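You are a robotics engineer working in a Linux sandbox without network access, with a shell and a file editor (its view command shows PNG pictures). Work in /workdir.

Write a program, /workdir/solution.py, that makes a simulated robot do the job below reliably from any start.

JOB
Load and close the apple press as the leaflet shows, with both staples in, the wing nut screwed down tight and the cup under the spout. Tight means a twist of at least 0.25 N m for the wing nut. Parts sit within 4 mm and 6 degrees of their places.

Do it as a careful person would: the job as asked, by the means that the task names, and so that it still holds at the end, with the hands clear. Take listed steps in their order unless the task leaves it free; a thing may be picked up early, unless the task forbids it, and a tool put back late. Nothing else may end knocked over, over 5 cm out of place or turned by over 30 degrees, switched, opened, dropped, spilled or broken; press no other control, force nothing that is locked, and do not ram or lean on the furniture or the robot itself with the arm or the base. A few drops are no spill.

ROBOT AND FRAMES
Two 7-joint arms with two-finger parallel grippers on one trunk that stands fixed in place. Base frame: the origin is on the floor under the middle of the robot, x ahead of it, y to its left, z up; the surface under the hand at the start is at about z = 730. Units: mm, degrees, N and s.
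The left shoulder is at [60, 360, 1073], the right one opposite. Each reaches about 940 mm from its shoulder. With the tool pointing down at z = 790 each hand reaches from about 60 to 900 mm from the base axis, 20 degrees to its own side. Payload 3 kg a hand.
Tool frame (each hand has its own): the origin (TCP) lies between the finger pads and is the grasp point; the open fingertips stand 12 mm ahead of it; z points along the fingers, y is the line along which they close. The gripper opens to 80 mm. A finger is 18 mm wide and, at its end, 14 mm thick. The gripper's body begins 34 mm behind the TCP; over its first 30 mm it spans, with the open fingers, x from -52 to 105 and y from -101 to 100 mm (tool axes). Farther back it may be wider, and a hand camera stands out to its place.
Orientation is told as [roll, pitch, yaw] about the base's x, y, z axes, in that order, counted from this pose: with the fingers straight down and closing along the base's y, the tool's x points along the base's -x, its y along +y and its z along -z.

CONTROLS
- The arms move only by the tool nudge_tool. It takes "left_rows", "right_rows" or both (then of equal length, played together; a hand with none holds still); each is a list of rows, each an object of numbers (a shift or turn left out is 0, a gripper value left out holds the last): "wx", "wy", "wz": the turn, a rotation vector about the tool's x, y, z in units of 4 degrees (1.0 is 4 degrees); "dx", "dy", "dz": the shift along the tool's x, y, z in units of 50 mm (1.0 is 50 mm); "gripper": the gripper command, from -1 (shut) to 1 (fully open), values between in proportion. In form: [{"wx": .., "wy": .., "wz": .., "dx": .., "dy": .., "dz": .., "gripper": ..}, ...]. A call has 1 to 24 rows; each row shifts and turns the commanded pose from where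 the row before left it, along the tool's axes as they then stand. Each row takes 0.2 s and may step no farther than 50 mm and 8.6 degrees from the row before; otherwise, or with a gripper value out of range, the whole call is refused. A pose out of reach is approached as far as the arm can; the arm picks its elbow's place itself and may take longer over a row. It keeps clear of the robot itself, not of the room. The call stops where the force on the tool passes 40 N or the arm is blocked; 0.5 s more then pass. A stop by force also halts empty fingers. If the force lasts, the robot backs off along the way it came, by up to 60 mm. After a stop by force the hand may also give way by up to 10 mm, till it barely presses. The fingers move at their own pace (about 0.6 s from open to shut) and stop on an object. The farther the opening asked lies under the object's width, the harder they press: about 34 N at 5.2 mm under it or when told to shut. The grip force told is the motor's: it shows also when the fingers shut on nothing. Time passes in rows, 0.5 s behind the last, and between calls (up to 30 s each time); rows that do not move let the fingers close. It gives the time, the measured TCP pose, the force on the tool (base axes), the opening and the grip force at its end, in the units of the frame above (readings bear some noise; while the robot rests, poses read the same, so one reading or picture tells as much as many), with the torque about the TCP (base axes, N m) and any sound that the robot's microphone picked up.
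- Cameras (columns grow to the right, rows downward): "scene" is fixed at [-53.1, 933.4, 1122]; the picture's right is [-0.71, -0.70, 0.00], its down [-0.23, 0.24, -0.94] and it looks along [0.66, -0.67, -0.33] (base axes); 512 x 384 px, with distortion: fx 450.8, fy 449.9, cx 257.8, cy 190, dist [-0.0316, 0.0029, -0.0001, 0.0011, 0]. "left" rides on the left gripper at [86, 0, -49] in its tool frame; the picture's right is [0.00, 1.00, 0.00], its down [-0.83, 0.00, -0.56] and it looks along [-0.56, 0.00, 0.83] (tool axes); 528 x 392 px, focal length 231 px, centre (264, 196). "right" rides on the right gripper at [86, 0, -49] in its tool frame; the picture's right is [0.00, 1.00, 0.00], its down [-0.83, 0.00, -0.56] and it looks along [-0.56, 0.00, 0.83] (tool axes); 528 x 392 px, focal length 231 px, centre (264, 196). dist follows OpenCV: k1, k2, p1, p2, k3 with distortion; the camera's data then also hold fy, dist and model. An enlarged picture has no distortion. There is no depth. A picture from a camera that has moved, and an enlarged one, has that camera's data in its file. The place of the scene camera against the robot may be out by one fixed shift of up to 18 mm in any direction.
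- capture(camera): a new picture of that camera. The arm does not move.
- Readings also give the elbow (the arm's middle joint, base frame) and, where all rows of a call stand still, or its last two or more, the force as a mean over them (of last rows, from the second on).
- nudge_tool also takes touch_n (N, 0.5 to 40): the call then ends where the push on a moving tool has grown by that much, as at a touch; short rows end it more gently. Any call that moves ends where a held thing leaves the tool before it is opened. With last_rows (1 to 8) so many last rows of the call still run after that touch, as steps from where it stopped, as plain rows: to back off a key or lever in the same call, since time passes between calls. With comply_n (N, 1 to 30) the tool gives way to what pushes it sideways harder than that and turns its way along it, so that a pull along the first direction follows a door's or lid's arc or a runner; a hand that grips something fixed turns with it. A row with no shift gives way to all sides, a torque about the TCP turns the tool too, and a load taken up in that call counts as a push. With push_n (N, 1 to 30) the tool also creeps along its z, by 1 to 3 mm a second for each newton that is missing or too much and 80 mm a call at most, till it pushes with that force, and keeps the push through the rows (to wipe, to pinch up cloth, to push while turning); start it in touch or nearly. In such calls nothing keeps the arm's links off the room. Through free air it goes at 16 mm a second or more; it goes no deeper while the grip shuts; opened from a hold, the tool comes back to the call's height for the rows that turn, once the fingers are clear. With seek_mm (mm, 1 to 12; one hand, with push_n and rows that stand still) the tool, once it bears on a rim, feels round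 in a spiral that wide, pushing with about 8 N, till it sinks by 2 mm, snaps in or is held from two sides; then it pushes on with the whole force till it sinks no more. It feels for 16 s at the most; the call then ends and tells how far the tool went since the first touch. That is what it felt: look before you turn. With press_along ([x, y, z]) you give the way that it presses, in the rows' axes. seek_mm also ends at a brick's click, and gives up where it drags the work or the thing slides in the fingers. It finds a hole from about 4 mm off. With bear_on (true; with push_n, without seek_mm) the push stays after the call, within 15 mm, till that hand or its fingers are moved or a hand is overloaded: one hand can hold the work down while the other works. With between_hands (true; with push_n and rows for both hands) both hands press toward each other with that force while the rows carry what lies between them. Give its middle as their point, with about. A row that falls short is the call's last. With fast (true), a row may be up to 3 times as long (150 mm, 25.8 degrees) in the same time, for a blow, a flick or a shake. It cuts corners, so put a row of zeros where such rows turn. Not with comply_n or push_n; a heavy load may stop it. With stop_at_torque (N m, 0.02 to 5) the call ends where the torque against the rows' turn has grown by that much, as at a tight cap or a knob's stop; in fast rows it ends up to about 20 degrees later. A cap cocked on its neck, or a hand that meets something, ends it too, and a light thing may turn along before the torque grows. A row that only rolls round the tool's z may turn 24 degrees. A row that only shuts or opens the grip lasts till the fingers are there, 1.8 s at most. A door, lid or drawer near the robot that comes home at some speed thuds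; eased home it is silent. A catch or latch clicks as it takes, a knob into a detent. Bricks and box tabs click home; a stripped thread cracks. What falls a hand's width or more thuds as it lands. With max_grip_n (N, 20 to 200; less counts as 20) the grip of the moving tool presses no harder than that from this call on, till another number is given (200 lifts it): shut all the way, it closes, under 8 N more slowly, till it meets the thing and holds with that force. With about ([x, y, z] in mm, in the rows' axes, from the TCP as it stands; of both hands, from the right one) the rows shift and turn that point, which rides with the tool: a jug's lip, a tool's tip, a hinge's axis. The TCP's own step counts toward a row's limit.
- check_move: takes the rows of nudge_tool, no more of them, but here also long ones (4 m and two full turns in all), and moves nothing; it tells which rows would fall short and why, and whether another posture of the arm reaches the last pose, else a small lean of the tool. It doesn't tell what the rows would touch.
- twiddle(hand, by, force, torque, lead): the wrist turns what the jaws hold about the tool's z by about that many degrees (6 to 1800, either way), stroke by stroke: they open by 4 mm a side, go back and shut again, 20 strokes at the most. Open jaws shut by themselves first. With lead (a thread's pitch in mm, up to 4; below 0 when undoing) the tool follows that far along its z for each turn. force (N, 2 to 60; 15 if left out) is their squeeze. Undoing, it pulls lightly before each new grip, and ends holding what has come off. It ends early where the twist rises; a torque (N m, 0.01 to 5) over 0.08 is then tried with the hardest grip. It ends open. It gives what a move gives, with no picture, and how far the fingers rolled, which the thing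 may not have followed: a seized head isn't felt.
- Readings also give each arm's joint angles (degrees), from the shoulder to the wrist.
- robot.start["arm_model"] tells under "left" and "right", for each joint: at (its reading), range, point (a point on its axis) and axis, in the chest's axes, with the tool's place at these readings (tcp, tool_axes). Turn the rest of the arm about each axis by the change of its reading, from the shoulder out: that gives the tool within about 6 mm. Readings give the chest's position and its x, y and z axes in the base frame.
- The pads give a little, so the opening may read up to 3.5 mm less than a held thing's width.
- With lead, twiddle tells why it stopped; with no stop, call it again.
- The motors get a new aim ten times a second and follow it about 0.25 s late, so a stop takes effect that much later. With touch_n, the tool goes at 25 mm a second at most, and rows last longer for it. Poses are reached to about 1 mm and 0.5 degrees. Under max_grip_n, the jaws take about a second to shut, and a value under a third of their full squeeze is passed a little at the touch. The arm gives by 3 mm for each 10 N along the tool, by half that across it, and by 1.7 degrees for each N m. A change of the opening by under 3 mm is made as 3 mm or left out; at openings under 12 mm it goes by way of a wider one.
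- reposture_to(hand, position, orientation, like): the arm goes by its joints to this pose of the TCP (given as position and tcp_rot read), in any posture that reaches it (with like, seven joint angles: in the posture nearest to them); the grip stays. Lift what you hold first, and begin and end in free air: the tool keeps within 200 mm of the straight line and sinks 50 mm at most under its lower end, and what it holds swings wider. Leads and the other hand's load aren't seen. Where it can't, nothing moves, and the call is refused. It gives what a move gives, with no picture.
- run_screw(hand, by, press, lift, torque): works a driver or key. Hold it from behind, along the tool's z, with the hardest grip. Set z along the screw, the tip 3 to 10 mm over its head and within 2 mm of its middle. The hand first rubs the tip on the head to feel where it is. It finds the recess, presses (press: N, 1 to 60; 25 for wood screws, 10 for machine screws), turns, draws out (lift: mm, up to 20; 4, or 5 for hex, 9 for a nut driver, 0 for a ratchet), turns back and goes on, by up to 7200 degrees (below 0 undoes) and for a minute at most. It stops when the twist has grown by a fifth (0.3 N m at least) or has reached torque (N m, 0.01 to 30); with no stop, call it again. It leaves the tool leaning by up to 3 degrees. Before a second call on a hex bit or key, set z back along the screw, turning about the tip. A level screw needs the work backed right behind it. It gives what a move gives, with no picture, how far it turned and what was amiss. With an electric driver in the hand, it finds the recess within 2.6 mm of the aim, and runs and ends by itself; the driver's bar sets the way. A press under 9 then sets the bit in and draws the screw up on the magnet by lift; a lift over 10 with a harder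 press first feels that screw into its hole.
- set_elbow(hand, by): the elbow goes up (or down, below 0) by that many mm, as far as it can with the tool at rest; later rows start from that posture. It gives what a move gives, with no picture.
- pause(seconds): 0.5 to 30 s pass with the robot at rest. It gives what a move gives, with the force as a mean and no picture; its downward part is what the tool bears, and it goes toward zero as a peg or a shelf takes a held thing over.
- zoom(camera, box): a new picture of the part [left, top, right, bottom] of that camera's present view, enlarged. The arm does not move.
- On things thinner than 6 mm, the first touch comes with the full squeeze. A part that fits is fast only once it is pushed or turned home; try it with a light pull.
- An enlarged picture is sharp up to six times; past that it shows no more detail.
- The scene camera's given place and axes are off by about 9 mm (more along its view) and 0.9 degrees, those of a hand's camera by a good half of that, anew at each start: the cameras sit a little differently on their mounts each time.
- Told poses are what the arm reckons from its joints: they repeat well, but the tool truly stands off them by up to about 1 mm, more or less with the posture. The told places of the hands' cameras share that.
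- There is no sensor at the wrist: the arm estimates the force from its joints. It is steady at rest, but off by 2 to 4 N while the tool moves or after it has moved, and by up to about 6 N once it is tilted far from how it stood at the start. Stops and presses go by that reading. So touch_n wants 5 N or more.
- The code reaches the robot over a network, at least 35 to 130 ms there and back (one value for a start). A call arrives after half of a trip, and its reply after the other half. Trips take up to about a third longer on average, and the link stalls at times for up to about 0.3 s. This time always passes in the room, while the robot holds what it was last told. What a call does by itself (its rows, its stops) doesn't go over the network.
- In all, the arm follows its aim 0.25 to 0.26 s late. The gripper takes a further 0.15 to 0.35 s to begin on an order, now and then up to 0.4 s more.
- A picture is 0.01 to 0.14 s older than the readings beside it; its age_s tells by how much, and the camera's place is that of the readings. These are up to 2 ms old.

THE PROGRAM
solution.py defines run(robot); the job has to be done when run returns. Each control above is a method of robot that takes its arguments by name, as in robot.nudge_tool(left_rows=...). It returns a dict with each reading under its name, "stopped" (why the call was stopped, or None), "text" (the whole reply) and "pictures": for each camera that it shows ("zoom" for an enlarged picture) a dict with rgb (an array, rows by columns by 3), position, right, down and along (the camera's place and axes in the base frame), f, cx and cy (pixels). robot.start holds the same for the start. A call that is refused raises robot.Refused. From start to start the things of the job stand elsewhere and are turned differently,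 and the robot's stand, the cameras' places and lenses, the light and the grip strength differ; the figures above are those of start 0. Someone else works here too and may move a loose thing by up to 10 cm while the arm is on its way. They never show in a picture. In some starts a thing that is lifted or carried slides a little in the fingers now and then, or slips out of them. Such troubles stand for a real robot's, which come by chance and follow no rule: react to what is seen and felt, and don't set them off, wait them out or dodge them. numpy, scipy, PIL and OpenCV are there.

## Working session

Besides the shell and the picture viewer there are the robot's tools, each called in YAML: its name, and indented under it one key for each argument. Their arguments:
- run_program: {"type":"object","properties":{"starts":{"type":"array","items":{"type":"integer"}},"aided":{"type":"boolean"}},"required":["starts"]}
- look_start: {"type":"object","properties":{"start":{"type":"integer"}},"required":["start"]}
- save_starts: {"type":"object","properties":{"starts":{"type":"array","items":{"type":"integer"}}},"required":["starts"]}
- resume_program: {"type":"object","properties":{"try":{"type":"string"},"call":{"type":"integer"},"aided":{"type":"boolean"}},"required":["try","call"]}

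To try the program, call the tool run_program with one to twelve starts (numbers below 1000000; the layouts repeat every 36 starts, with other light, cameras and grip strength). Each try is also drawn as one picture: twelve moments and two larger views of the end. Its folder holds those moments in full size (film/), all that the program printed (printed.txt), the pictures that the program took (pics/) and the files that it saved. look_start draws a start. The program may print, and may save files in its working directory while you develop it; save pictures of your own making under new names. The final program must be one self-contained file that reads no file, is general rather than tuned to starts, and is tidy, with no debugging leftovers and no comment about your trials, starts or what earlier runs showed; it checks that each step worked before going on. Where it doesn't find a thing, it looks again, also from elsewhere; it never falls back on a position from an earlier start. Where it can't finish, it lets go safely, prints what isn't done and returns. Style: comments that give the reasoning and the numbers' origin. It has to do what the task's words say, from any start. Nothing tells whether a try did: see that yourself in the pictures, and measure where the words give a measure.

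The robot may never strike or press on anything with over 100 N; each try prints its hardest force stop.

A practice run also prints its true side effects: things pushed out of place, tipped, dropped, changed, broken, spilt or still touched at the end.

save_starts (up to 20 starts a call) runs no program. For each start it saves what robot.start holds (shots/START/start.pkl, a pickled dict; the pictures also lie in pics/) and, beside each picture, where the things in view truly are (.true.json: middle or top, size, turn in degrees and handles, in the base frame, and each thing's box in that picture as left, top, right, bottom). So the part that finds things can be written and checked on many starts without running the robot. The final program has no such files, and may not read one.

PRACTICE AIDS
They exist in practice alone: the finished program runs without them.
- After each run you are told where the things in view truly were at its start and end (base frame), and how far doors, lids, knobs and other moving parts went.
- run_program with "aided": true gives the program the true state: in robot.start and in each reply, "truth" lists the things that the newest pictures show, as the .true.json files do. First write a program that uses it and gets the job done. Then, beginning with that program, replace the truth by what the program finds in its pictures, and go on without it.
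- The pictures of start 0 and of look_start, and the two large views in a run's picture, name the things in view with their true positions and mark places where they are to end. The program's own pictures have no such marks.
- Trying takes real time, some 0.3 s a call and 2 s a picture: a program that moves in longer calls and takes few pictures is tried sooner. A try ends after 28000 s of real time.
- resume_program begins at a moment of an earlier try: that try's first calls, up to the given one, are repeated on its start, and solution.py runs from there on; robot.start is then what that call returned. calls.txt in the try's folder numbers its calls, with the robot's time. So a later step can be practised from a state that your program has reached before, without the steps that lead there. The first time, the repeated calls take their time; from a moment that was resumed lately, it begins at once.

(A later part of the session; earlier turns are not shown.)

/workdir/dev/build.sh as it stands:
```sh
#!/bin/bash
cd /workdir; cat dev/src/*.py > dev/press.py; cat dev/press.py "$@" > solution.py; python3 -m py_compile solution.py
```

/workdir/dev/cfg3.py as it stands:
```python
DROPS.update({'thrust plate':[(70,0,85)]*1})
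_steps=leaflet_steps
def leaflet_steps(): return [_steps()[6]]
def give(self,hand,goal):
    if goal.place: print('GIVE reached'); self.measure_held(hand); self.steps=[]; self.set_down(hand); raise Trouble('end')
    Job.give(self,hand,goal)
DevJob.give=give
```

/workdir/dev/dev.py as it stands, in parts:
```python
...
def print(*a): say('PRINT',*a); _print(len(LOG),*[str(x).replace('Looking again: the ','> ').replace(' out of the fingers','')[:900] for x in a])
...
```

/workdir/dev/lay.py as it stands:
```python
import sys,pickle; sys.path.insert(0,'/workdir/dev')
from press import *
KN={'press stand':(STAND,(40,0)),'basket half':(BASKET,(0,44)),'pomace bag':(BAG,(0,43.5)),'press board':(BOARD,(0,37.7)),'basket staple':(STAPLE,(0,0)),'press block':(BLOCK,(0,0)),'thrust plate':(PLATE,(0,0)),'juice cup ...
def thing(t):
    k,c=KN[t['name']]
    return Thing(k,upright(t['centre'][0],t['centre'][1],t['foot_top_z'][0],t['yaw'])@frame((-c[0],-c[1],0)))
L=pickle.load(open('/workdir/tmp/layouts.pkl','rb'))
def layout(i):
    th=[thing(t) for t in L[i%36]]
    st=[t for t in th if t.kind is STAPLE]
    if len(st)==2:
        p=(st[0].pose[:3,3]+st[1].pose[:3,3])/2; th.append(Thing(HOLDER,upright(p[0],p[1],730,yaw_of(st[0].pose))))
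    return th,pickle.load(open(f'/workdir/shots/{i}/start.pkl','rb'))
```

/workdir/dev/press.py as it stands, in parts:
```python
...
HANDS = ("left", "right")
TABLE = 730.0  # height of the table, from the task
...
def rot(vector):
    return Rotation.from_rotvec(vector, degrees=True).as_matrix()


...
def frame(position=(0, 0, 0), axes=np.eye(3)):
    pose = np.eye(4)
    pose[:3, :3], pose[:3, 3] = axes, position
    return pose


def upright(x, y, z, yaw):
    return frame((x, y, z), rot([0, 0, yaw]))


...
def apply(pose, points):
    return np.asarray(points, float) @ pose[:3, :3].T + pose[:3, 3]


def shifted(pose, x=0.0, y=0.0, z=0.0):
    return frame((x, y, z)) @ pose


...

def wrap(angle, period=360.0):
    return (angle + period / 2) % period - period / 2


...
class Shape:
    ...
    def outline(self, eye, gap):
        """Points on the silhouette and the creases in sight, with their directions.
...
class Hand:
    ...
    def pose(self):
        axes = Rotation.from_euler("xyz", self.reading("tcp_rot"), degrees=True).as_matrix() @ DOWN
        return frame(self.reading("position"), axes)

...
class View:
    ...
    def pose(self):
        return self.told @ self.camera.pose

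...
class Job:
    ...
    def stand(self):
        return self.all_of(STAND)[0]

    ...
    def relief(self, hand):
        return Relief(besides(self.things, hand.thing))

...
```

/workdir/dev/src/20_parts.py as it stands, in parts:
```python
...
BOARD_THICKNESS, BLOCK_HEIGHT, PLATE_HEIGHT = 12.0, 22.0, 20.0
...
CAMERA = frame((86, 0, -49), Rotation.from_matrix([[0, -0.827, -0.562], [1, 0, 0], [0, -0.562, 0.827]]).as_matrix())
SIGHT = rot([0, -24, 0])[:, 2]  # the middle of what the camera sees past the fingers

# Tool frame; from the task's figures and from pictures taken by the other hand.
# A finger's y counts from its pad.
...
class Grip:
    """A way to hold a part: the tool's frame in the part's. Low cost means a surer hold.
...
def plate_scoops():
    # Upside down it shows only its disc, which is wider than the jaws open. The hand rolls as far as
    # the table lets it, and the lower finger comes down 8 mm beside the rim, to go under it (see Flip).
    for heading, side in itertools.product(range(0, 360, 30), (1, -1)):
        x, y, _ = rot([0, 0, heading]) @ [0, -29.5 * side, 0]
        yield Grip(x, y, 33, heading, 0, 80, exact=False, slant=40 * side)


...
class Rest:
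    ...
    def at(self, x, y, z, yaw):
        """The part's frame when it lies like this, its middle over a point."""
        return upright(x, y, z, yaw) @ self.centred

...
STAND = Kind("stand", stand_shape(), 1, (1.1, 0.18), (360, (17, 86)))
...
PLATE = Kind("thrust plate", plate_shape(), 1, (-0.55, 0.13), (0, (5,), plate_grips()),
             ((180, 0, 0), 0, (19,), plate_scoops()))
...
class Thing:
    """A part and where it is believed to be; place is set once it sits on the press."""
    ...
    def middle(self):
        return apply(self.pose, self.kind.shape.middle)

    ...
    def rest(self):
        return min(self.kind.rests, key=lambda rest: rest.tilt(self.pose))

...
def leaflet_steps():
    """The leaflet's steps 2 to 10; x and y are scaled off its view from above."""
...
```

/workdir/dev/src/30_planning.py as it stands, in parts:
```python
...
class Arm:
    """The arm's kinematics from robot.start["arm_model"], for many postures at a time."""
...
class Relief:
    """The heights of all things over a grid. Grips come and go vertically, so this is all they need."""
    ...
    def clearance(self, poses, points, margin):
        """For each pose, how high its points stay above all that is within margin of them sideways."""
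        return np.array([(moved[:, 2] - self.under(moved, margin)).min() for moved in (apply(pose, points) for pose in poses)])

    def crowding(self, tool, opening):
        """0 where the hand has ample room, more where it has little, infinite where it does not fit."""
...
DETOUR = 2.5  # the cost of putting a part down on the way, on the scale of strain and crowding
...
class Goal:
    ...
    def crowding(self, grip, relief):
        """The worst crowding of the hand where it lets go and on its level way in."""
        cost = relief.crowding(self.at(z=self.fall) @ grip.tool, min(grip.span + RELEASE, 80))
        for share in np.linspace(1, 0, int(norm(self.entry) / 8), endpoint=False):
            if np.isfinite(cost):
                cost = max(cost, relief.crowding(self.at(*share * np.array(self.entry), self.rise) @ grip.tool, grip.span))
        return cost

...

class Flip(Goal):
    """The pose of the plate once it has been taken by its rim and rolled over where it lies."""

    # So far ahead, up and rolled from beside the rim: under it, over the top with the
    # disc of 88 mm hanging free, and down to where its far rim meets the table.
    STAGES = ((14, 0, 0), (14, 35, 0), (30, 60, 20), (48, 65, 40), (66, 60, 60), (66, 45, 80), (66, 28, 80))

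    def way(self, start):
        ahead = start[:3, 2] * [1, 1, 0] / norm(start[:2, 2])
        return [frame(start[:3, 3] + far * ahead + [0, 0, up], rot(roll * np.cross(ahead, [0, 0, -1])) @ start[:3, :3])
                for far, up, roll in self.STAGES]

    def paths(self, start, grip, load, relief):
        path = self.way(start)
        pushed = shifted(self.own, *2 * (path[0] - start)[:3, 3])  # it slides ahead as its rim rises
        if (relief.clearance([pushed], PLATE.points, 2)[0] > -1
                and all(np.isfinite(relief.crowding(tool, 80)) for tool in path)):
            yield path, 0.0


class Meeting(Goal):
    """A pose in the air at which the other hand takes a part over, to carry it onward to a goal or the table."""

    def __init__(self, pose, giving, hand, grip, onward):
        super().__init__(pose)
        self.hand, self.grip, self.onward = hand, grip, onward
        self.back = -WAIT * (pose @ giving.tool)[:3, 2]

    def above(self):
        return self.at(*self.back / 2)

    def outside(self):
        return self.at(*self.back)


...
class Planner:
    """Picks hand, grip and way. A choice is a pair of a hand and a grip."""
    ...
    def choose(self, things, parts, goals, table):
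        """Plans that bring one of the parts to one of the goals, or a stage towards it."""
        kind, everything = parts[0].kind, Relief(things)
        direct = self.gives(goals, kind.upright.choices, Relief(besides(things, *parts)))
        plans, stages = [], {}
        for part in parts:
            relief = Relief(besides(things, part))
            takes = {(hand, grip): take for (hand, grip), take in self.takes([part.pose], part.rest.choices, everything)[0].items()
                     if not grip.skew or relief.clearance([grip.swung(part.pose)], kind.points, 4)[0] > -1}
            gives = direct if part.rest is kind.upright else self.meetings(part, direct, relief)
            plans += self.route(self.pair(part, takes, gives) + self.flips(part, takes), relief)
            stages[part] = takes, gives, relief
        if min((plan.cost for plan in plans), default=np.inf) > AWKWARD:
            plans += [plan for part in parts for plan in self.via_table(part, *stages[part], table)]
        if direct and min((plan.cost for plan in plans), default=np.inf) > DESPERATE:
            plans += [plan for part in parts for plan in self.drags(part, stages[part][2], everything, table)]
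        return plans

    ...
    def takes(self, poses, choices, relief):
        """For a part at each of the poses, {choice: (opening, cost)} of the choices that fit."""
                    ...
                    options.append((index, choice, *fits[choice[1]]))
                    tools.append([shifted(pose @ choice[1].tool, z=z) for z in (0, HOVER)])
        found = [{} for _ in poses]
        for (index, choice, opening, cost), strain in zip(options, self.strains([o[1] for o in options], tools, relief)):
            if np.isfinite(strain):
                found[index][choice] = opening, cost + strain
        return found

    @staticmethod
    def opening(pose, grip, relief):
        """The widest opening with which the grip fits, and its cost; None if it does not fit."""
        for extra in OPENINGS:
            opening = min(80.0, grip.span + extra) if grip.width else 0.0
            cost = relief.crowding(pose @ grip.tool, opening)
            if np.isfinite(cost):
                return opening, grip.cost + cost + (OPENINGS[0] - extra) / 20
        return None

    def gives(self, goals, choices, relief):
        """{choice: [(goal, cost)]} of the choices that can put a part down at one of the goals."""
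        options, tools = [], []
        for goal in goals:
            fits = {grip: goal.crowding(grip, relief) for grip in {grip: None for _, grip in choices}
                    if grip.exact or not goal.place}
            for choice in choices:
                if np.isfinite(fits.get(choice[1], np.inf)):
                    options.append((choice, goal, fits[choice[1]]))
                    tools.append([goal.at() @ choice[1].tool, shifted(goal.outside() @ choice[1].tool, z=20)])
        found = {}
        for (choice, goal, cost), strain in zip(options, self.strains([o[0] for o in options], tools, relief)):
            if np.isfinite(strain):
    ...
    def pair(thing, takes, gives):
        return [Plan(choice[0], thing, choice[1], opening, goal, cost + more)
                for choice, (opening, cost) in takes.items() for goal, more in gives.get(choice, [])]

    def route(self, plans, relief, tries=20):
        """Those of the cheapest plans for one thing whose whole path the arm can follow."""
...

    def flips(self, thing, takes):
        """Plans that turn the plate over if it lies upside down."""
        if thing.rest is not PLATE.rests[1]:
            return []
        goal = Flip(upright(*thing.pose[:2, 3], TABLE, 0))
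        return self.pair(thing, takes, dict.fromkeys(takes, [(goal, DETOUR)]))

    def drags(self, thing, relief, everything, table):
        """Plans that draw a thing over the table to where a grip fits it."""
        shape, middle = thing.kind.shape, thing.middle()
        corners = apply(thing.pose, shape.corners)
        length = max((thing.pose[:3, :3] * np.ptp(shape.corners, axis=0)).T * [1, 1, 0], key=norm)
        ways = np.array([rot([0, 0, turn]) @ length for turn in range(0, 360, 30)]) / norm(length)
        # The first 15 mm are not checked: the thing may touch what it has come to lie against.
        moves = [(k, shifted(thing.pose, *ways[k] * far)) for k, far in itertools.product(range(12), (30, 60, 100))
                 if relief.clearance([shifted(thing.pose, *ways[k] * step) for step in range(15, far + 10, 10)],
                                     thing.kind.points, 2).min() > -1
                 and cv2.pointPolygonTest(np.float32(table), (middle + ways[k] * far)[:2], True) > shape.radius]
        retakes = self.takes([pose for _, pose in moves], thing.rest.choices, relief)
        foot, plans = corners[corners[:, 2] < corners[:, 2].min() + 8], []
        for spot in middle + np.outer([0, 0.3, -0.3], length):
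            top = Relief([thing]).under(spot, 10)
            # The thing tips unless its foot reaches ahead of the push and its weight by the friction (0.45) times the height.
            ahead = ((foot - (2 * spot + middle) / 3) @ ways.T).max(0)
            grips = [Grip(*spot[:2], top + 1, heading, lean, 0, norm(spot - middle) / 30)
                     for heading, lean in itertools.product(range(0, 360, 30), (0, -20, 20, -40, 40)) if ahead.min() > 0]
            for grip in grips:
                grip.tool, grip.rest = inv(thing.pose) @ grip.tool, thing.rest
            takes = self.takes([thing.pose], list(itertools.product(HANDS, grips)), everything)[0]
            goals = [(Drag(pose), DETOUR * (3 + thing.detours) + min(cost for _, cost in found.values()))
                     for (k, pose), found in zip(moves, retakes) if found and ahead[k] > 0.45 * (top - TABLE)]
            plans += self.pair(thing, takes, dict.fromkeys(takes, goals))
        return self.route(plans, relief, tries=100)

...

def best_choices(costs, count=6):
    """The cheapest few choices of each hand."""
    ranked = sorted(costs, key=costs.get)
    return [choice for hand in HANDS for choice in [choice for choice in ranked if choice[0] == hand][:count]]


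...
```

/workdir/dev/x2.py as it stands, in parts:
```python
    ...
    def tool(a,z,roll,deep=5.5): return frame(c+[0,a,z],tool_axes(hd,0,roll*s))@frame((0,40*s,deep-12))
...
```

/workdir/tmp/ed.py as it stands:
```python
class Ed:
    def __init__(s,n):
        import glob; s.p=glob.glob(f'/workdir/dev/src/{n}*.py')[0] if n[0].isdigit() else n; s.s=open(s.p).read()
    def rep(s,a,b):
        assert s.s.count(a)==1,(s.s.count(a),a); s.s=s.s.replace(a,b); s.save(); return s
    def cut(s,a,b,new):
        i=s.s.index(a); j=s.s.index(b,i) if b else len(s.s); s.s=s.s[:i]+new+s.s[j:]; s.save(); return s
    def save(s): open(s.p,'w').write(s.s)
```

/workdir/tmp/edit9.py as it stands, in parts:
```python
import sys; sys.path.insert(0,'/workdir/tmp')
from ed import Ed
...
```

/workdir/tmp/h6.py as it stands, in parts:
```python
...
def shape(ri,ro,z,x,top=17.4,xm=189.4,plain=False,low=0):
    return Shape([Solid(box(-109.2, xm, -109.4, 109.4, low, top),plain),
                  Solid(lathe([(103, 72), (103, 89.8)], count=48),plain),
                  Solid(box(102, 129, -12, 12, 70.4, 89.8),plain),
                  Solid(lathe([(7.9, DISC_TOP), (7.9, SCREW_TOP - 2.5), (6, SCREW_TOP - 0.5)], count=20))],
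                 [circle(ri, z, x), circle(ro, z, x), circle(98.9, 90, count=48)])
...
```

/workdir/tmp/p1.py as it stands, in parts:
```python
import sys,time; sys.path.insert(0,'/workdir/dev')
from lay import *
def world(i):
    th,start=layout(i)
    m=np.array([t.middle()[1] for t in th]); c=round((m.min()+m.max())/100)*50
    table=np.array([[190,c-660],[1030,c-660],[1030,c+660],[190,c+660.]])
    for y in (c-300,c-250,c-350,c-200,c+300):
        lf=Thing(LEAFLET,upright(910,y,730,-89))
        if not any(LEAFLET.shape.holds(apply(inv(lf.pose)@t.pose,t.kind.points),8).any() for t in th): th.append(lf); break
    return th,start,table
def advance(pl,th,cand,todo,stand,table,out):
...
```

```bash
cd /workdir && export OMP_NUM_THREADS=1 OPENBLAS_NUM_THREADS=1 && python3 - <<'EOF'
import sys; sys.path.insert(0,'/workdir/tmp')
from ed import Ed
Ed('30').rep('''        goal = Flip(upright(*thing.pose[:2, 3], TABLE, 0))
''','''        goal = Flip(upright(*thing.pose[:3, 3] - [0, 0, PLATE_HEIGHT], 0))
''').rep('''        return self.route(self.pair(thing, takes, gives), relief)

    def flips''','''        return self.route(self.flips(thing, takes) or self.pair(thing, takes, gives), relief)

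    def flips''')
EOF
./dev/build.sh dev/dev.py && cat > tmp/p4.py <<'EOF'
import sys,time; sys.path.insert(0,'/workdir/dev'); sys.path.insert(0,'/workdir/tmp')
from p1 import *
for i in map(int,sys.argv[1:]):
    rng=np.random.default_rng(i)
    th,start,table=world(i); pl=Planner({h:Arm(start,h) for h in HANDS}); stand=[t for t in th if t.kind is STAND][0]
    steps=leaflet_steps()
    for step in steps[:6]:
        for t,pc in zip([t for t in th if t.kind is step[0].kind and t.place is None],step): t.pose,t.place=stand.pose@pc.pose,pc
    t=[t for t in th if t.kind is PLATE][0]; keep=t.pose; res=[]
    for trial in range(4):
        t0=time.time()
        for _ in range(500):
            xy=keep[:2,3]+rng.normal(size=2)*30 if trial==0 else stand.pose[:2,3]+rng.normal(size=2)*130
            t.pose=PLATE.rests[1].at(*xy,730,rng.uniform(0,360))
            if Relief([o for o in th if o is not t and norm(o.middle()-t.middle())<450]).clearance([t.pose],PLATE.points,2)[0]>-1 and xy[0]>240: break
        out=[]; todo=list(steps[6]); at=np.round(apply(inv(stand.pose),t.middle())[:2]).tolist(); t.place=None; t.detours=0
        while todo and len(out)<4: advance(pl,th,[t],todo,stand,table,out)
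        res.append(f"{at} {round(time.time()-t0)}s "+' '.join(out).replace('thr:',''))
    print(i,' | '.join(res),flush=True)
EOF
(python3 tmp/p4.py 0 1 2 3 4 5 6 > tmp/o1.txt 2>&1 &  python3 tmp/p4.py 7 8 9 10 11 12 13 > tmp/o2.txt 2>&1; wait; cat tmp/o1.txt tmp/o2.txt)
```

```text
0 [548.0, -66.0] 3s r0~/8>T r0/0 | [-129.0, 165.0] 8s l20/8>D l20/10>D l0/13>D l0/15>D | [87.0, -162.0] 2s r0~/4>T l0/0 | [39.0, -301.0] 5s r0/8>D r0~/4>T r0/0
1 [91.0, 203.0] 2s r0~/3>T l0/0 | [64.0, -159.0] 3s l-20/8>D l0~/7>T l-20/1 | [304.0, 303.0] 2s r0~/3>T l0/0 | [64.0, -268.0] 2s l0~/4>T l0/0
2 [24.0, 440.0] 2s r0~/3>T r20/1 | [321.0, -228.0] 5s r20/8>D l0~/8>T l20/0 | [209.0, 229.0] 3s r0~/3>T l0/0 | [246.0, -142.0] 5s r0/8>D l0~/9>T l20/0
3 [-254.0, 534.0] 2s r0~/3>T r0/0 | [-422.0, -97.0] 5s l-20/8>D l0/10>D l0~/3>T l0/0 | [-187.0, -101.0] 2s l0~/3>T l20/0 | [35.0, -179.0] 5s l20/8>D l-20/11>D l0~/5>T l20/0
4 [132.0, -394.0] 2s r0~/3>T r0/0 | [115.0, -199.0] 2s l0~/4>T r0/0 | [224.0, -209.0] 5s r0/8>D r0~/3>T r0/0 | [274.0, -28.0] 6s l40/10>D l20/11>D l0/13>D l0~/6>T
5 [516.0, 54.0] 2s r0~/3>T l-20/0 | [-24.0, 214.0] 4s l20/8>D l0~/10>T l-20/0 | [-214.0, -114.0] 8s l0/8>D l0/10>D l0/13>D l0/15>D | [-1.0, -225.0] 10s r0/8>D r0/10>D r0/13>D r0/15>D
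6 [-83.0, 435.0] 2s r0~/3>T r0/0 | [-102.0, -186.0] 6s l20/8>D l0/10>D l0~/4>T l0/0 | [-179.0, -153.0] 2s l0~/4>T l20/0 | [-12.0, -179.0] 7s l-20/8>D l0/10>D l0/13>D l0/15>D
7 [455.0, 74.0] 2s r0~/3>T r0/0 | [-174.0, 8.0] 8s l-20/8>D l0/10>D l0/13>D l0/15>D | [168.0, -247.0] 3s r0~/3>T l0/0 | [62.0, -199.0] 3s r0~/3>T l0/0
8 [-534.0, 107.0] 2s r0~/3>T r0/0 | [-297.0, 67.0] 2s r0~/3>T l0/0 | [87.0, -188.0] 7s l-20/8>D l-20/11>D l-20/13>D l-20/16>D | [-215.0, -19.0] 2s r0~/4>T r0/0
9 [532.0, -50.0] 2s r0~/3>T l-20/0 | [260.0, -121.0] 2s r0~/3>T l0/0 | [-328.0, 5.0] 2s l0~/4>T l0/0 | [-206.0, -59.0] 2s l0~/4>T l0/0
10 [207.0, -501.0] 2s r0~/3>T r0/1 | [9.0, -243.0] 2s r0~/3>T l0/0 | [-6.0, -242.0] 2s r0~/3>T l0/0 | [106.0, -275.0] 2s r0~/3>T l0/0
11 [478.0, 58.0] 2s r0~/3>T r0/0 | [-204.0, -240.0] 11s r0/8>D r0/10>D r0/13>D r0/15>D | [-51.0, -197.0] 2s r0~/3>T r0/0 | [106.0, -250.0] 2s r0~/3>T l0/0
12 [542.0, 121.0] 2s r0~/3>T r0/0 | [-207.0, 101.0] 8s l-20/8>D l20/10>D l-20/13>D l20/15>D | [-28.0, -248.0] 9s r0/8>D r0/10>D r0/13>D r0/15>D | [-107.0, 235.0] 2s l0~/5>T l20/0
13 [-133.0, 579.0] 2s r0~/3>T r-20/1 | [-33.0, -168.0] 7s l-20/8>D l-20/10>D l-20/13>D l-20/15>D | [-236.0, 29.0] 2s l0~/3>T l20/0 | [133.0, 218.0] 2s l0~/3>T l0/0
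```

```bash
cd /workdir && export OMP_NUM_THREADS=1 OPENBLAS_NUM_THREADS=1 && python3 - <<'EOF'
import sys; sys.path.insert(0,'/workdir/tmp')
from ed import Ed
Ed('10').rep('''def wrap(angle''','''def facing(tool):
    """The level direction in which a slanting tool points."""
    return tool[:3, 2] * [1, 1, 0] / norm(tool[:2, 2])


def wrap(angle''')
Ed('20').rep('''        x, y, _ = rot([0, 0, heading]) @ [0, -29.5 * side, 0]
        yield Grip(x, y, 33, heading, 0, 80, exact=False, slant=40 * side)
''','''        x, y, _ = rot([0, 0, heading]) @ [0, -29.5 * side, 0]
        yield Grip(x, y, 33, heading, 0, 80, exact=False, slant=SCOOP * side)
''').rep('''    # Upside down it shows only its disc, which is wider than the jaws open. The hand rolls as far as
    # the table lets it, and the lower finger comes down 8 mm beside the rim, to go under it (see Flip).
''','''    # Upside down it shows only its disc, which is wider than the jaws open. So the hand rolls,
    # and its lower finger comes down to the table 8 mm beside the rim, to go under it (see Flip).
''').rep('''SIGHT = rot([0, -24, 0])[:, 2]  # the middle of what the camera sees past the fingers
''','''SIGHT = rot([0, -24, 0])[:, 2]  # the middle of what the camera sees past the fingers
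SCOOP = 40.0  # the roll at which the gripper's body is 6 mm above the table when an open finger is on it
''')
Ed('30').cut('class Flip(Goal):','class Meeting(Goal):','''class Flip(Goal):
    """A pose to which the plate is rolled over, held by its rim, if it lies upside down."""

    def way(self, start):
        """Under the rim, over the top with the disc hanging 12 mm clear, and down till its far rim meets the table."""
        ahead = facing(start)
        under = shifted(start, *14 * ahead)
        across = (self.own[:3, 3] + 36 * ahead - under[:3, 3]) * [1, 1, 0]  # the plate ends 36 mm behind the TCP
        # The TCP starts 45 mm above the table, and the far rim hangs 95 mm from it.
        over = [frame(under[:3, 3] + share * across + [0, 0, 95 * np.cos(np.radians(SCOOP * (1 - 2 * share))) + 12 - 45],
                      rot(2 * SCOOP * share * np.cross(ahead, [0, 0, -1])) @ start[:3, :3])
                for share in np.linspace(0, 1, 9)]
        return [under, *over, shifted(over[-1], z=-12)]

    def paths(self, start, grip, load, relief):
        yield self.way(start), 0.0


''').cut('''    def flips(self''','''    def drags(self''','''    @staticmethod
    def flips(thing, takes, relief, table):
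        """Like gives, for the plate upside down. It comes to lie where it was, or on the side that the hand comes from."""
        found = {}
        for choice, back in itertools.product(takes if thing.rest is PLATE.rests[1] else (), (0, 70, 140)):
            start = thing.pose @ choice[1].tool
            swept = [shifted(thing.pose, *far * facing(start)) for far in range(28, -back - 1, -14)]  # first it slides ahead
            goal = Flip(upright(*swept[-1][:3, 3] - [0, 0, PLATE_HEIGHT], 0))
            if (min(inside(table, pose[:3, 3]) for pose in swept) > PLATE.shape.radius
                    and relief.clearance(swept, PLATE.points, 2).min() > -1
                    and all(np.isfinite(relief.crowding(tool, 80)) for tool in goal.way(start))):
                found.setdefault(choice, []).append((goal, DETOUR + back / 70))
        return found

''').rep('''            plans += self.route(self.pair(part, takes, gives) + self.flips(part, takes), relief)
''','''            plans += self.route(self.pair(part, takes, gives or self.flips(part, takes, relief, table)), relief)
''').rep('''        return self.route(self.flips(thing, takes) or self.pair(thing, takes, gives), relief)
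''','''        return self.route(self.pair(thing, takes, self.flips(thing, takes, relief, table) or gives), relief)
''').rep('''                 and cv2.pointPolygonTest(np.float32(table), (middle + ways[k] * far)[:2], True) > shape.radius]
        retakes = self.takes([pose for _, pose in moves], thing.rest.choices, relief)
''','''                 and inside(table, middle + ways[k] * far) > shape.radius]
        retakes = self.takes([pose for _, pose in moves], thing.rest.choices, relief)
        if thing.rest is PLATE.rests[1]:
            retakes = [{choice: found[choice] for choice in self.flips(Thing(PLATE, pose), found, relief, table)}
                       for (_, pose), found in zip(moves, retakes)]
''').rep('''def best_choices(''','''def inside(table, point):
    """How far the point lies within the table's outline."""
    return cv2.pointPolygonTest(np.float32(table), point[:2], True)


def best_choices(''')
EOF
grep -n "inside" dev/src/*.py | head -30; ./dev/build.sh dev/dev.py; (python3 tmp/p4.py 0 1 2 3 4 5 6 > tmp/o1.txt 2>&1 &  python3 tmp/p4.py 7 8 9 10 11 12 13 > tmp/o2.txt 2>&1; wait; cat tmp/o1.txt tmp/o2.txt)
```

```text
dev/src/30_planning.py:459:            if (min(inside(table, pose[:3, 3]) for pose in swept) > PLATE.shape.radius
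dev/src/30_planning.py:475:                 and inside(table, middle + ways[k] * far) > shape.radius]
dev/src/30_planning.py:560:def inside(table, point):
dev/src/50_vision.py:64:        self.inside = np.pad(np.full(np.subtract(self.colours.shape[:2], 6), 255, np.uint8), 3)  # all but the border
dev/src/50_vision.py:68:        """The part of the picture that is inside, and not behind the gripper's body or its fingers."""
dev/src/50_vision.py:69:        mask = self.inside.copy()
dev/src/50_vision.py:125:        seen = self.sees(points, besides(scene, thing), self.inside if thing.kind is FINGERTIP else self.free)
dev/src/50_vision.py:332:    inside = np.float32(kind.shape.holds(apply(inv(pose), grid), 1.2))
dev/src/50_vision.py:333:    around = cv2.dilate(inside, np.ones((7, 7))) - cv2.dilate(inside, np.ones((3, 3)))
dev/src/50_vision.py:334:    rim = edges_of(cv2.GaussianBlur(inside, (0, 0), 0.8)[..., None].repeat(3, 2))[0]
dev/src/50_vision.py:335:    return np.dstack([inside / inside.sum() - 0.6 * around / around.sum(), rim / norm(rim, axis=2).sum()])
dev/src/50_vision.py:341:    inside = second.kind.shape.holds(apply(inv(second.pose) @ first.pose, core), 0.0)
dev/src/50_vision.py:342:    return second.kind is not STAND and inside.mean() > 0.06
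dev/src/50_vision.py:354:        inside = cv2.fillConvexPoly(np.zeros(grid.shape[:2], np.uint8), np.int32((table - window[0]) / CELL), 1)
dev/src/50_vision.py:355:        self.inside = cv2.erode(inside, np.ones((7, 7)))[..., None]
dev/src/50_vision.py:367:        return np.float32(self.inside * self.maps[z])
dev/src/60_job.py:440:        # The finger inside a basket half rests on the bag and would drag it along as it opens.
0 [548.0, -66.0] 3s r0~/3>T r0/0 | [-129.0, 165.0] 5s l20/8>D l0~/9>T l-20/1 | [87.0, -162.0] 2s l0~/4>T l0/0 | [39.0, -301.0] 3s r0~/4>T r0/0
1 [91.0, 203.0] 2s r0~/3>T l0/0 | [64.0, -159.0] 5s l-20/8>D l0~/4>T l0/0 | [304.0, 303.0] 3s l0~/3>T l0/0 | [64.0, -268.0] 2s l0~/4>T l0/0
2 [24.0, 440.0] 2s r0~/3>T r20/1 | [321.0, -228.0] 3s l0~/6>T l20/0 | [209.0, 229.0] 3s r0~/3>T l0/0 | [246.0, -142.0] 3s l0~/3>T l0/1
3 [-254.0, 534.0] 8s r0/8>D r0~/3>T r0/0 | [-422.0, -97.0] 5s l-20/8>D l0~/6>T l0/0 | [-187.0, -101.0] 2s l0~/4>T l20/0 | [35.0, -179.0] 2s l0~/6>T l20/1
4 [132.0, -394.0] 2s r0~/3>T r0/0 | [115.0, -199.0] 3s r0~/4>T r0/0 | [224.0, -209.0] 3s r0~/5>T r0/0 | [274.0, -28.0] 8s l40/10>D l20/11>D l0~/7>T l0/0
5 [516.0, 54.0] 3s r0~/3>T l-20/0 | [-24.0, 214.0] 5s l20/8>D l0~/10>T l-20/0 | [-214.0, -114.0] 2s l0~/3>T l0/0 | [-1.0, -225.0] 3s r0~/6>T l20/0
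6 [-83.0, 435.0] 3s r0~/3>T r0/0 | [-102.0, -186.0] 2s l0~/5>T l0/0 | [-179.0, -153.0] 2s l0~/4>T l20/0 | [-12.0, -179.0] 2s l0~/8>T l0/0
7 [455.0, 74.0] 2s r0~/3>T r0/0 | [-174.0, 8.0] 2s l0~/7>T l20/0 | [168.0, -247.0] 3s r0~/3>T l0/0 | [62.0, -199.0] 3s l0~/3>T l0/0
8 [-534.0, 107.0] 2s r0~/3>T r0/0 | [-297.0, 67.0] 3s r0~/3>T l0/0 | [87.0, -188.0] 5s l-20/8>D l0~/7>T l0/0 | [-215.0, -19.0] 3s r0~/4>T r0/0
9 [532.0, -50.0] 3s r0~/3>T l-20/0 | [260.0, -121.0] 3s r0~/3>T l0/0 | [-328.0, 5.0] 2s l0~/4>T l0/0 | [-206.0, -59.0] 2s l0~/4>T l0/0
10 [207.0, -501.0] 2s r0~/3>T r0/1 | [9.0, -243.0] 3s r0~/3>T l0/0 | [-6.0, -242.0] 3s r0~/3>T l0/0 | [106.0, -275.0] 3s r0~/3>T l0/0
11 [478.0, 58.0] 2s r0~/3>T r0/0 | [-204.0, -240.0] 3s r0~/6>T r0/0 | [-51.0, -197.0] 3s l0~/3>T r0/0 | [106.0, -250.0] 3s r0~/3>T l0/0
12 [542.0, 121.0] 2s r0~/3>T r0/0 | [-207.0, 101.0] 2s l0~/4>T l-20/0 | [-28.0, -248.0] 3s r0~/4>T r0/0 | [-107.0, 235.0] 2s l0~/5>T l20/0
13 [-133.0, 579.0] 2s r0~/3>T r-20/1 | [-33.0, -168.0] 6s l-20/8>D l0~/4>T l-20/0 | [-236.0, 29.0] 2s l0~/3>T l20/0 | [133.0, 218.0] 3s l0~/3>T l0/0
```

```bash
cd /workdir && sed -i 's/inside(table, /on_table(table, /g' dev/src/30_planning.py && grep -n "on_table" dev/src/*.py && ./dev/build.sh dev/dev.py dev/cfg3.py
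```

```text
dev/src/30_planning.py:459:            if (min(on_table(table, pose[:3, 3]) for pose in swept) > PLATE.shape.radius
dev/src/30_planning.py:475:                 and on_table(table, middle + ways[k] * far) > shape.radius]
dev/src/30_planning.py:560:def on_table(table, point):
```

run_program:
  starts: [151,150,146,94,181,184,185,188]
  aided: true

```text
start 151: the program ran to its end; ended at 231 s after 120 calls; force stops 0; side effects: none; picture: runs/042_start151/film.png
truly, at the start (base frame, mm): press stand middle [585.0, 135.0, 854.0], turned -90.0 degrees; basket half middle [378.0, 217.0, 774.0], turned -103.0 degrees; pomace bag middle [773.0, 344.0, 767.0], turned 75.0 degrees; press board middle [640.0, -149.0, 744.0], turned -86.0 degrees; basket staple middle [701.0, 645.0, 764.0], turned -69.0 degrees; press block middle [321.0, -80.0, 741.0], turned -110.0 degrees; press block middle [432.0, -206.0, 741.0], turned -90.0 degrees; basket half middle [564.0, 418.0, 774.0], turned -66.0 degrees; pomace bag middle [832.0, 595.0, 767.0], turned -31.0 degrees; press board middle [747.0, -149.0, 744.0], turned -97.0 degrees; basket staple middle [643.0, 623.0, 764.0], turned -69.0 degrees; press block middle [517.0, -115.0, 741.0], turned 132.0 degrees; press block middle [497.0, -272.0, 741.0], turned 92.0 degrees; thrust plate middle [659.0, -289.0, 740.0], turned -95.0 degrees; juice cup middle [309.0, 528.0, 752.0], turned 26.0 degrees; wing nut middle [766.0, -333.0, 745.0], turned 120.0 degrees
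truly, at the end (base frame, mm): press stand middle [585.0, 135.0, 854.0], turned -90.0 degrees; basket half middle [378.0, 217.0, 774.0], turned -103.0 degrees; pomace bag middle [773.0, 344.0, 767.0], turned 75.0 degrees; press board middle [640.0, -149.0, 744.0], turned -86.0 degrees; basket staple middle [701.0, 645.0, 764.0], turned -69.0 degrees; press block middle [321.0, -80.0, 741.0], turned -110.0 degrees; press block middle [432.0, -206.0, 741.0], turned -90.0 degrees; basket half middle [564.0, 418.0, 774.0], turned -66.0 degrees; pomace bag middle [832.0, 595.0, 767.0], turned -31.0 degrees; press board middle [747.0, -149.0, 744.0], turned -97.0 degrees; basket staple middle [643.0, 623.0, 764.0], turned -69.0 degrees; press block middle [517.0, -115.0, 741.0], turned 132.0 degrees; press block middle [497.0, -272.0, 741.0], turned 92.0 degrees; thrust plate middle [636.0, -378.0, 740.0], turned -142.0 degrees; juice cup middle [309.0, 528.0, 752.0], turned 26.0 degrees; wing nut middle [776.0, -329.0, 745.0], turned 123.0 degrees
71 > thrust plate was DROPPED.
104 GIVE reached
115 Looking again: end.
120 The press is loaded and closed, the wing nut is tight and the cup is under the spout.

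start 150: the program ran to its end; ended at 334 s after 182 calls; force stops 0; side effects: none; picture: runs/042_start150/film.png
truly, at the start (base frame, mm): press stand middle [432.0, 158.0, 854.0], turned -175.0 degrees; basket half middle [487.0, 496.0, 774.0], turned 102.0 degrees; pomace bag middle [822.0, 455.0, 767.0], turned -177.0 degrees; press board middle [584.0, -123.0, 744.0], turned -100.0 degrees; basket staple middle [651.0, 650.0, 764.0], turned -90.0 degrees; press block middle [570.0, 1.0, 741.0], turned -99.0 degrees; press block middle [746.0, -84.0, 741.0], turned 63.0 degrees; basket half middle [644.0, 443.0, 774.0], turned -87.0 degrees; pomace bag middle [773.0, 577.0, 767.0], turned -127.0 degrees; press board middle [805.0, 250.0, 744.0], turned 11.0 degrees; basket staple middle [589.0, 650.0, 764.0], turned -90.0 degrees; press block middle [729.0, 96.0, 741.0], turned -23.0 degrees; press block middle [386.0, -70.0, 741.0], turned -99.0 degrees; thrust plate middle [561.0, -319.0, 740.0], turned 93.0 degrees; juice cup middle [395.0, 699.0, 752.0], turned 50.0 degrees; wing nut middle [743.0, -234.0, 745.0], turned -108.0 degrees
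truly, at the end (base frame, mm): press stand middle [432.0, 158.0, 854.0], turned -175.0 degrees; basket half middle [487.0, 496.0, 774.0], turned 102.0 degrees; pomace bag middle [822.0, 455.0, 767.0], turned -177.0 degrees; press board middle [584.0, -123.0, 744.0], turned -100.0 degrees; basket staple middle [651.0, 650.0, 764.0], turned -90.0 degrees; press block middle [570.0, 1.0, 741.0], turned -99.0 degrees; press block middle [746.0, -84.0, 741.0], turned 63.0 degrees; basket half middle [644.0, 443.0, 774.0], turned -87.0 degrees; pomace bag middle [773.0, 577.0, 767.0], turned -127.0 degrees; press board middle [805.0, 250.0, 744.0], turned 11.0 degrees; basket staple middle [589.0, 650.0, 764.0], turned -90.0 degrees; press block middle [729.0, 96.0, 741.0], turned -23.0 degrees; press block middle [386.0, -70.0, 741.0], turned -99.0 degrees; thrust plate middle [526.0, -323.0, 740.0], turned 83.0 degrees; juice cup middle [395.0, 699.0, 752.0], turned 50.0 degrees; wing nut middle [743.0, -234.0, 745.0], turned -108.0 degrees
54 > thrust plate is no longer where it was.
94 > thrust plate was DROPPED.
134 > thrust plate has been moved to where a grip fits.
166 GIVE reached
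177 Looking again: end.
182 The press is loaded and closed, the wing nut is tight and the cup is under the spout.

start 146: the program ran to its end; ended at 213 s after 115 calls; force stops 0; side effects: none; picture: runs/042_start146/film.png
truly, at the start (base frame, mm): press stand middle [646.0, 155.0, 854.0], turned 179.0 degrees; basket half middle [436.0, 598.0, 774.0], turned -107.0 degrees; pomace bag middle [787.0, 400.0, 767.0], turned -32.0 degrees; press board middle [631.0, -114.0, 744.0], turned -96.0 degrees; basket staple middle [702.0, 701.0, 764.0], turned -68.0 degrees; press block middle [314.0, 176.0, 741.0], turned -150.0 degrees; press block middle [478.0, -56.0, 741.0], turned -143.0 degrees; basket half middle [601.0, 457.0, 774.0], turned -80.0 degrees; pomace bag middle [896.0, 547.0, 767.0], turned 178.0 degrees; press board middle [752.0, -64.0, 744.0], turned -99.0 degrees; basket staple middle [645.0, 677.0, 764.0], turned -68.0 degrees; press block middle [422.0, 59.0, 741.0], turned 17.0 degrees; press block middle [512.0, -192.0, 741.0], turned 168.0 degrees; thrust plate middle [649.0, -270.0, 740.0], turned -155.0 degrees; juice cup middle [312.0, 286.0, 752.0], turned -169.0 degrees; wing nut middle [765.0, -281.0, 745.0], turned 69.0 degrees
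truly, at the end (base frame, mm): press stand middle [646.0, 155.0, 854.0], turned 179.0 degrees; basket half middle [436.0, 598.0, 774.0], turned -107.0 degrees; pomace bag middle [787.0, 400.0, 767.0], turned -32.0 degrees; press board middle [631.0, -114.0, 744.0], turned -96.0 degrees; basket staple middle [702.0, 701.0, 764.0], turned -68.0 degrees; press block middle [314.0, 176.0, 741.0], turned -150.0 degrees; press block middle [478.0, -56.0, 741.0], turned -143.0 degrees; basket half middle [601.0, 457.0, 774.0], turned -80.0 degrees; pomace bag middle [896.0, 547.0, 767.0], turned 178.0 degrees; press board middle [752.0, -64.0, 744.0], turned -99.0 degrees; basket staple middle [645.0, 677.0, 764.0], turned -68.0 degrees; press block middle [422.0, 59.0, 741.0], turned 17.0 degrees; press block middle [512.0, -192.0, 741.0], turned 168.0 degrees; thrust plate middle [607.0, -332.0, 740.0], turned -157.0 degrees; juice cup middle [312.0, 286.0, 752.0], turned -169.0 degrees; wing nut middle [765.0, -281.0, 745.0], turned 69.0 degrees
71 > thrust plate was DROPPED.
99 GIVE reached
110 Looking again: end.
115 The press is loaded and closed, the wing nut is tight and the cup is under the spout.

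start 94: the program ran to its end; ended at 357 s after 176 calls; force stops 0; side effects: none; picture: runs/042_start94/film.png
truly, at the start (base frame, mm): press stand middle [586.0, 86.0, 854.0], turned -89.0 degrees; basket half middle [408.0, 397.0, 774.0], turned 130.0 degrees; pomace bag middle [787.0, 333.0, 767.0], turned -172.0 degrees; press board middle [638.0, -192.0, 744.0], turned -109.0 degrees; basket staple middle [738.0, 570.0, 764.0], turned -118.0 degrees; press block middle [407.0, 202.0, 741.0], turned 176.0 degrees; press block middle [522.0, -363.0, 741.0], turned 118.0 degrees; basket half middle [837.0, 122.0, 774.0], turned -104.0 degrees; pomace bag middle [930.0, 490.0, 767.0], turned 134.0 degrees; press board middle [747.0, -172.0, 744.0], turned -90.0 degrees; basket staple middle [683.0, 599.0, 764.0], turned -118.0 degrees; press block middle [272.0, -90.0, 741.0], turned 122.0 degrees; press block middle [394.0, -42.0, 741.0], turned 51.0 degrees; thrust plate middle [653.0, -393.0, 740.0], turned -9.0 degrees; juice cup middle [574.0, 507.0, 752.0], turned 35.0 degrees; wing nut middle [763.0, -390.0, 745.0], turned -82.0 degrees
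truly, at the end (base frame, mm): press stand middle [586.0, 86.0, 854.0], turned -89.0 degrees; basket half middle [408.0, 397.0, 774.0], turned 130.0 degrees; pomace bag middle [787.0, 333.0, 767.0], turned -172.0 degrees; press board middle [638.0, -192.0, 744.0], turned -109.0 degrees; basket staple middle [738.0, 570.0, 764.0], turned -118.0 degrees; press block middle [407.0, 202.0, 741.0], turned 176.0 degrees; press block middle [522.0, -363.0, 741.0], turned 118.0 degrees; basket half middle [837.0, 122.0, 774.0], turned -104.0 degrees; pomace bag middle [930.0, 490.0, 767.0], turned 134.0 degrees; press board middle [747.0, -172.0, 744.0], turned -90.0 degrees; basket staple middle [683.0, 599.0, 764.0], turned -118.0 degrees; press block middle [272.0, -90.0, 741.0], turned 122.0 degrees; press block middle [394.0, -42.0, 741.0], turned 51.0 degrees; thrust plate middle [637.0, -446.0, 740.0], turned -23.0 degrees; juice cup middle [574.0, 507.0, 752.0], turned 35.0 degrees; wing nut middle [766.0, -398.0, 745.0], turned -41.0 degrees
55 > thrust plate is no longer where it was.
95 > thrust plate was DROPPED.
132 > thrust plate has been moved to where a grip fits.
160 GIVE reached
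171 Looking again: end.
176 The press is loaded and closed, the wing nut is tight and the cup is under the spout.

start 181: the program ran to its end; ended at 392 s after 201 calls; force stops 0; side effects: none; picture: runs/042_start181/film.png
truly, at the start (base frame, mm): press stand middle [622.0, 283.0, 854.0], turned 170.0 degrees; basket half middle [358.0, 509.0, 774.0], turned -170.0 degrees; pomace bag middle [737.0, 524.0, 767.0], turned -86.0 degrees; press board middle [646.0, 16.0, 744.0], turned -80.0 degrees; basket staple middle [683.0, 808.0, 764.0], turned -58.0 degrees; press block middle [317.0, -50.0, 741.0], turned 135.0 degrees; press block middle [365.0, 156.0, 741.0], turned -39.0 degrees; basket half middle [591.0, 578.0, 774.0], turned -100.0 degrees; pomace bag middle [847.0, 700.0, 767.0], turned -62.0 degrees; press board middle [746.0, 56.0, 744.0], turned -89.0 degrees; basket staple middle [630.0, 775.0, 764.0], turned -58.0 degrees; press block middle [519.0, -45.0, 741.0], turned 63.0 degrees; press block middle [495.0, -177.0, 741.0], turned -86.0 degrees; thrust plate middle [526.0, 66.0, 740.0], turned 99.0 degrees; juice cup middle [332.0, 734.0, 752.0], turned 168.0 degrees; wing nut middle [755.0, -141.0, 745.0], turned -64.0 degrees
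truly, at the end (base frame, mm): press stand middle [622.0, 283.0, 854.0], turned 170.0 degrees; basket half middle [358.0, 509.0, 774.0], turned -170.0 degrees; pomace bag middle [737.0, 524.0, 767.0], turned -86.0 degrees; press board middle [651.0, 16.0, 744.0], turned -80.0 degrees; basket staple middle [683.0, 808.0, 764.0], turned -58.0 degrees; press block middle [317.0, -50.0, 741.0], turned 135.0 degrees; press block middle [365.0, 156.0, 741.0], turned -39.0 degrees; basket half middle [591.0, 578.0, 774.0], turned -100.0 degrees; pomace bag middle [847.0, 700.0, 767.0], turned -62.0 degrees; press board middle [746.0, 56.0, 744.0], turned -89.0 degrees; basket staple middle [630.0, 775.0, 764.0], turned -58.0 degrees; press block middle [519.0, -45.0, 741.0], turned 63.0 degrees; press block middle [495.0, -177.0, 741.0], turned -86.0 degrees; thrust plate middle [465.0, 90.0, 740.0], turned -53.0 degrees; juice cup middle [332.0, 734.0, 752.0], turned 168.0 degrees; wing nut middle [755.0, -141.0, 745.0], turned -64.0 degrees
67 > thrust plate was DROPPED.
112 > thrust plate has been moved to where a grip fits.
149 > thrust plate is no longer where it was.
184 GIVE reached
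195 Looking again: end.
201 The press is loaded and closed, the wing nut is tight and the cup is under the spout.

start 184: the program ran to its end; ended at 216 s after 116 calls; force stops 0; side effects: none; picture: runs/042_start184/film.png
truly, at the start (base frame, mm): press stand middle [578.0, 83.0, 854.0], turned -8.0 degrees; basket half middle [476.0, 340.0, 774.0], turned -44.0 degrees; pomace bag middle [847.0, 301.0, 767.0], turned -122.0 degrees; press board middle [627.0, -148.0, 744.0], turned -88.0 degrees; basket staple middle [643.0, 548.0, 764.0], turned -115.0 degrees; press block middle [525.0, -172.0, 741.0], turned 131.0 degrees; press block middle [744.0, -363.0, 741.0], turned 160.0 degrees; basket half middle [693.0, 336.0, 774.0], turned -88.0 degrees; pomace bag middle [884.0, 513.0, 767.0], turned -14.0 degrees; press board middle [720.0, -167.0, 744.0], turned -93.0 degrees; basket staple middle [587.0, 574.0, 764.0], turned -115.0 degrees; press block middle [308.0, -5.0, 741.0], turned 148.0 degrees; press block middle [436.0, -321.0, 741.0], turned -92.0 degrees; thrust plate middle [634.0, -315.0, 740.0], turned -101.0 degrees; juice cup middle [408.0, 527.0, 752.0], turned 153.0 degrees; wing nut middle [619.0, -470.0, 745.0], turned 175.0 degrees
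truly, at the end (base frame, mm): press stand middle [578.0, 83.0, 854.0], turned -8.0 degrees; basket half middle [476.0, 340.0, 774.0], turned -44.0 degrees; pomace bag middle [847.0, 301.0, 767.0], turned -122.0 degrees; press board middle [627.0, -148.0, 744.0], turned -88.0 degrees; basket staple middle [643.0, 548.0, 764.0], turned -115.0 degrees; press block middle [525.0, -172.0, 741.0], turned 131.0 degrees; press block middle [744.0, -363.0, 741.0], turned 160.0 degrees; basket half middle [693.0, 336.0, 774.0], turned -88.0 degrees; pomace bag middle [884.0, 513.0, 767.0], turned -14.0 degrees; press board middle [720.0, -167.0, 744.0], turned -93.0 degrees; basket staple middle [587.0, 574.0, 764.0], turned -115.0 degrees; press block middle [308.0, -5.0, 741.0], turned 148.0 degrees; press block middle [436.0, -321.0, 741.0], turned -92.0 degrees; thrust plate middle [610.0, -337.0, 740.0], turned -85.0 degrees; juice cup middle [408.0, 527.0, 752.0], turned 153.0 degrees; wing nut middle [619.0, -470.0, 745.0], turned 175.0 degrees
71 > thrust plate was DROPPED.
100 GIVE reached
111 Looking again: end.
116 The press is loaded and closed, the wing nut is tight and the cup is under the spout.

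start 185: the program ran to its end; ended at 240 s after 118 calls; force stops 0; side effects: none; picture: runs/042_start185/film.png
truly, at the start (base frame, mm): press stand middle [554.0, 282.0, 854.0], turned -87.0 degrees; basket half middle [339.0, 667.0, 774.0], turned 100.0 degrees; pomace bag middle [838.0, 520.0, 767.0], turned 18.0 degrees; press board middle [642.0, 12.0, 744.0], turned -97.0 degrees; basket staple middle [578.0, 765.0, 764.0], turned -98.0 degrees; press block middle [542.0, 27.0, 741.0], turned -143.0 degrees; press block middle [396.0, -179.0, 741.0], turned 113.0 degrees; basket half middle [641.0, 588.0, 774.0], turned -103.0 degrees; pomace bag middle [826.0, 705.0, 767.0], turned -97.0 degrees; press board middle [755.0, 22.0, 744.0], turned -89.0 degrees; basket staple middle [517.0, 774.0, 764.0], turned -98.0 degrees; press block middle [362.0, 54.0, 741.0], turned 34.0 degrees; press block middle [547.0, -112.0, 741.0], turned -173.0 degrees; thrust plate middle [657.0, -151.0, 740.0], turned -124.0 degrees; juice cup middle [590.0, 860.0, 752.0], turned -90.0 degrees; wing nut middle [804.0, -211.0, 745.0], turned -74.0 degrees
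truly, at the end (base frame, mm): press stand middle [554.0, 282.0, 854.0], turned -87.0 degrees; basket half middle [339.0, 667.0, 774.0], turned 100.0 degrees; pomace bag middle [838.0, 520.0, 767.0], turned 18.0 degrees; press board middle [642.0, 12.0, 744.0], turned -97.0 degrees; basket staple middle [578.0, 765.0, 764.0], turned -98.0 degrees; press block middle [542.0, 27.0, 741.0], turned -143.0 degrees; press block middle [396.0, -179.0, 741.0], turned 113.0 degrees; basket half middle [641.0, 588.0, 774.0], turned -103.0 degrees; pomace bag middle [826.0, 705.0, 767.0], turned -97.0 degrees; press board middle [755.0, 22.0, 744.0], turned -89.0 degrees; basket staple middle [517.0, 774.0, 764.0], turned -98.0 degrees; press block middle [362.0, 54.0, 741.0], turned 34.0 degrees; press block middle [547.0, -112.0, 741.0], turned -173.0 degrees; thrust plate middle [679.0, -124.0, 740.0], turned 127.0 degrees; juice cup middle [590.0, 860.0, 752.0], turned -90.0 degrees; wing nut middle [804.0, -214.0, 745.0], turned -67.0 degrees
66 > thrust plate was DROPPED.
101 GIVE reached
112 Looking again: end.
118 The press is loaded and closed, the wing nut is tight and the cup is under the spout.

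start 188: the program ran to its end; ended at 357 s after 189 calls; force stops 0; side effects: none; picture: runs/042_start188/film.png
truly, at the start (base frame, mm): press stand middle [593.0, 193.0, 854.0], turned 94.0 degrees; basket half middle [352.0, 468.0, 774.0], turned -164.0 degrees; pomace bag middle [919.0, 243.0, 767.0], turned 151.0 degrees; press board middle [615.0, -119.0, 744.0], turned -78.0 degrees; basket staple middle [671.0, 673.0, 764.0], turned -89.0 degrees; press block middle [424.0, 38.0, 741.0], turned 15.0 degrees; press block middle [467.0, -164.0, 741.0], turned 90.0 degrees; basket half middle [593.0, 485.0, 774.0], turned -85.0 degrees; pomace bag middle [793.0, 603.0, 767.0], turned -17.0 degrees; press board middle [725.0, -65.0, 744.0], turned -87.0 degrees; basket staple middle [609.0, 672.0, 764.0], turned -89.0 degrees; press block middle [537.0, -11.0, 741.0], turned 90.0 degrees; press block middle [481.0, -256.0, 741.0], turned -174.0 degrees; thrust plate middle [578.0, -347.0, 740.0], turned -124.0 degrees; juice cup middle [433.0, 591.0, 752.0], turned -156.0 degrees; wing nut middle [730.0, -235.0, 745.0], turned 112.0 degrees
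truly, at the end (base frame, mm): press stand middle [593.0, 193.0, 854.0], turned 94.0 degrees; basket half middle [352.0, 468.0, 774.0], turned -164.0 degrees; pomace bag middle [919.0, 243.0, 767.0], turned 151.0 degrees; press board middle [615.0, -119.0, 744.0], turned -78.0 degrees; basket staple middle [671.0, 673.0, 764.0], turned -89.0 degrees; press block middle [424.0, 38.0, 741.0], turned 15.0 degrees; press block middle [467.0, -163.0, 741.0], turned 92.0 degrees; basket half middle [593.0, 485.0, 774.0], turned -85.0 degrees; pomace bag middle [793.0, 603.0, 767.0], turned -17.0 degrees; press board middle [725.0, -65.0, 744.0], turned -87.0 degrees; basket staple middle [609.0, 672.0, 764.0], turned -89.0 degrees; press block middle [537.0, -11.0, 741.0], turned 90.0 degrees; press block middle [419.0, -233.0, 741.0], turned 141.0 degrees; thrust plate middle [538.0, -323.0, 740.0], turned 143.0 degrees; juice cup middle [433.0, 591.0, 752.0], turned -156.0 degrees; wing nut middle [730.0, -235.0, 745.0], turned 112.0 degrees
71 > thrust plate was DROPPED.
101 > thrust plate has been moved to where a grip fits.
140 > thrust plate has been moved to where a grip fits.
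173 GIVE reached
184 Looking again: end.
189 The press is loaded and closed, the wing nut is tight and the cup is under the spout.
```

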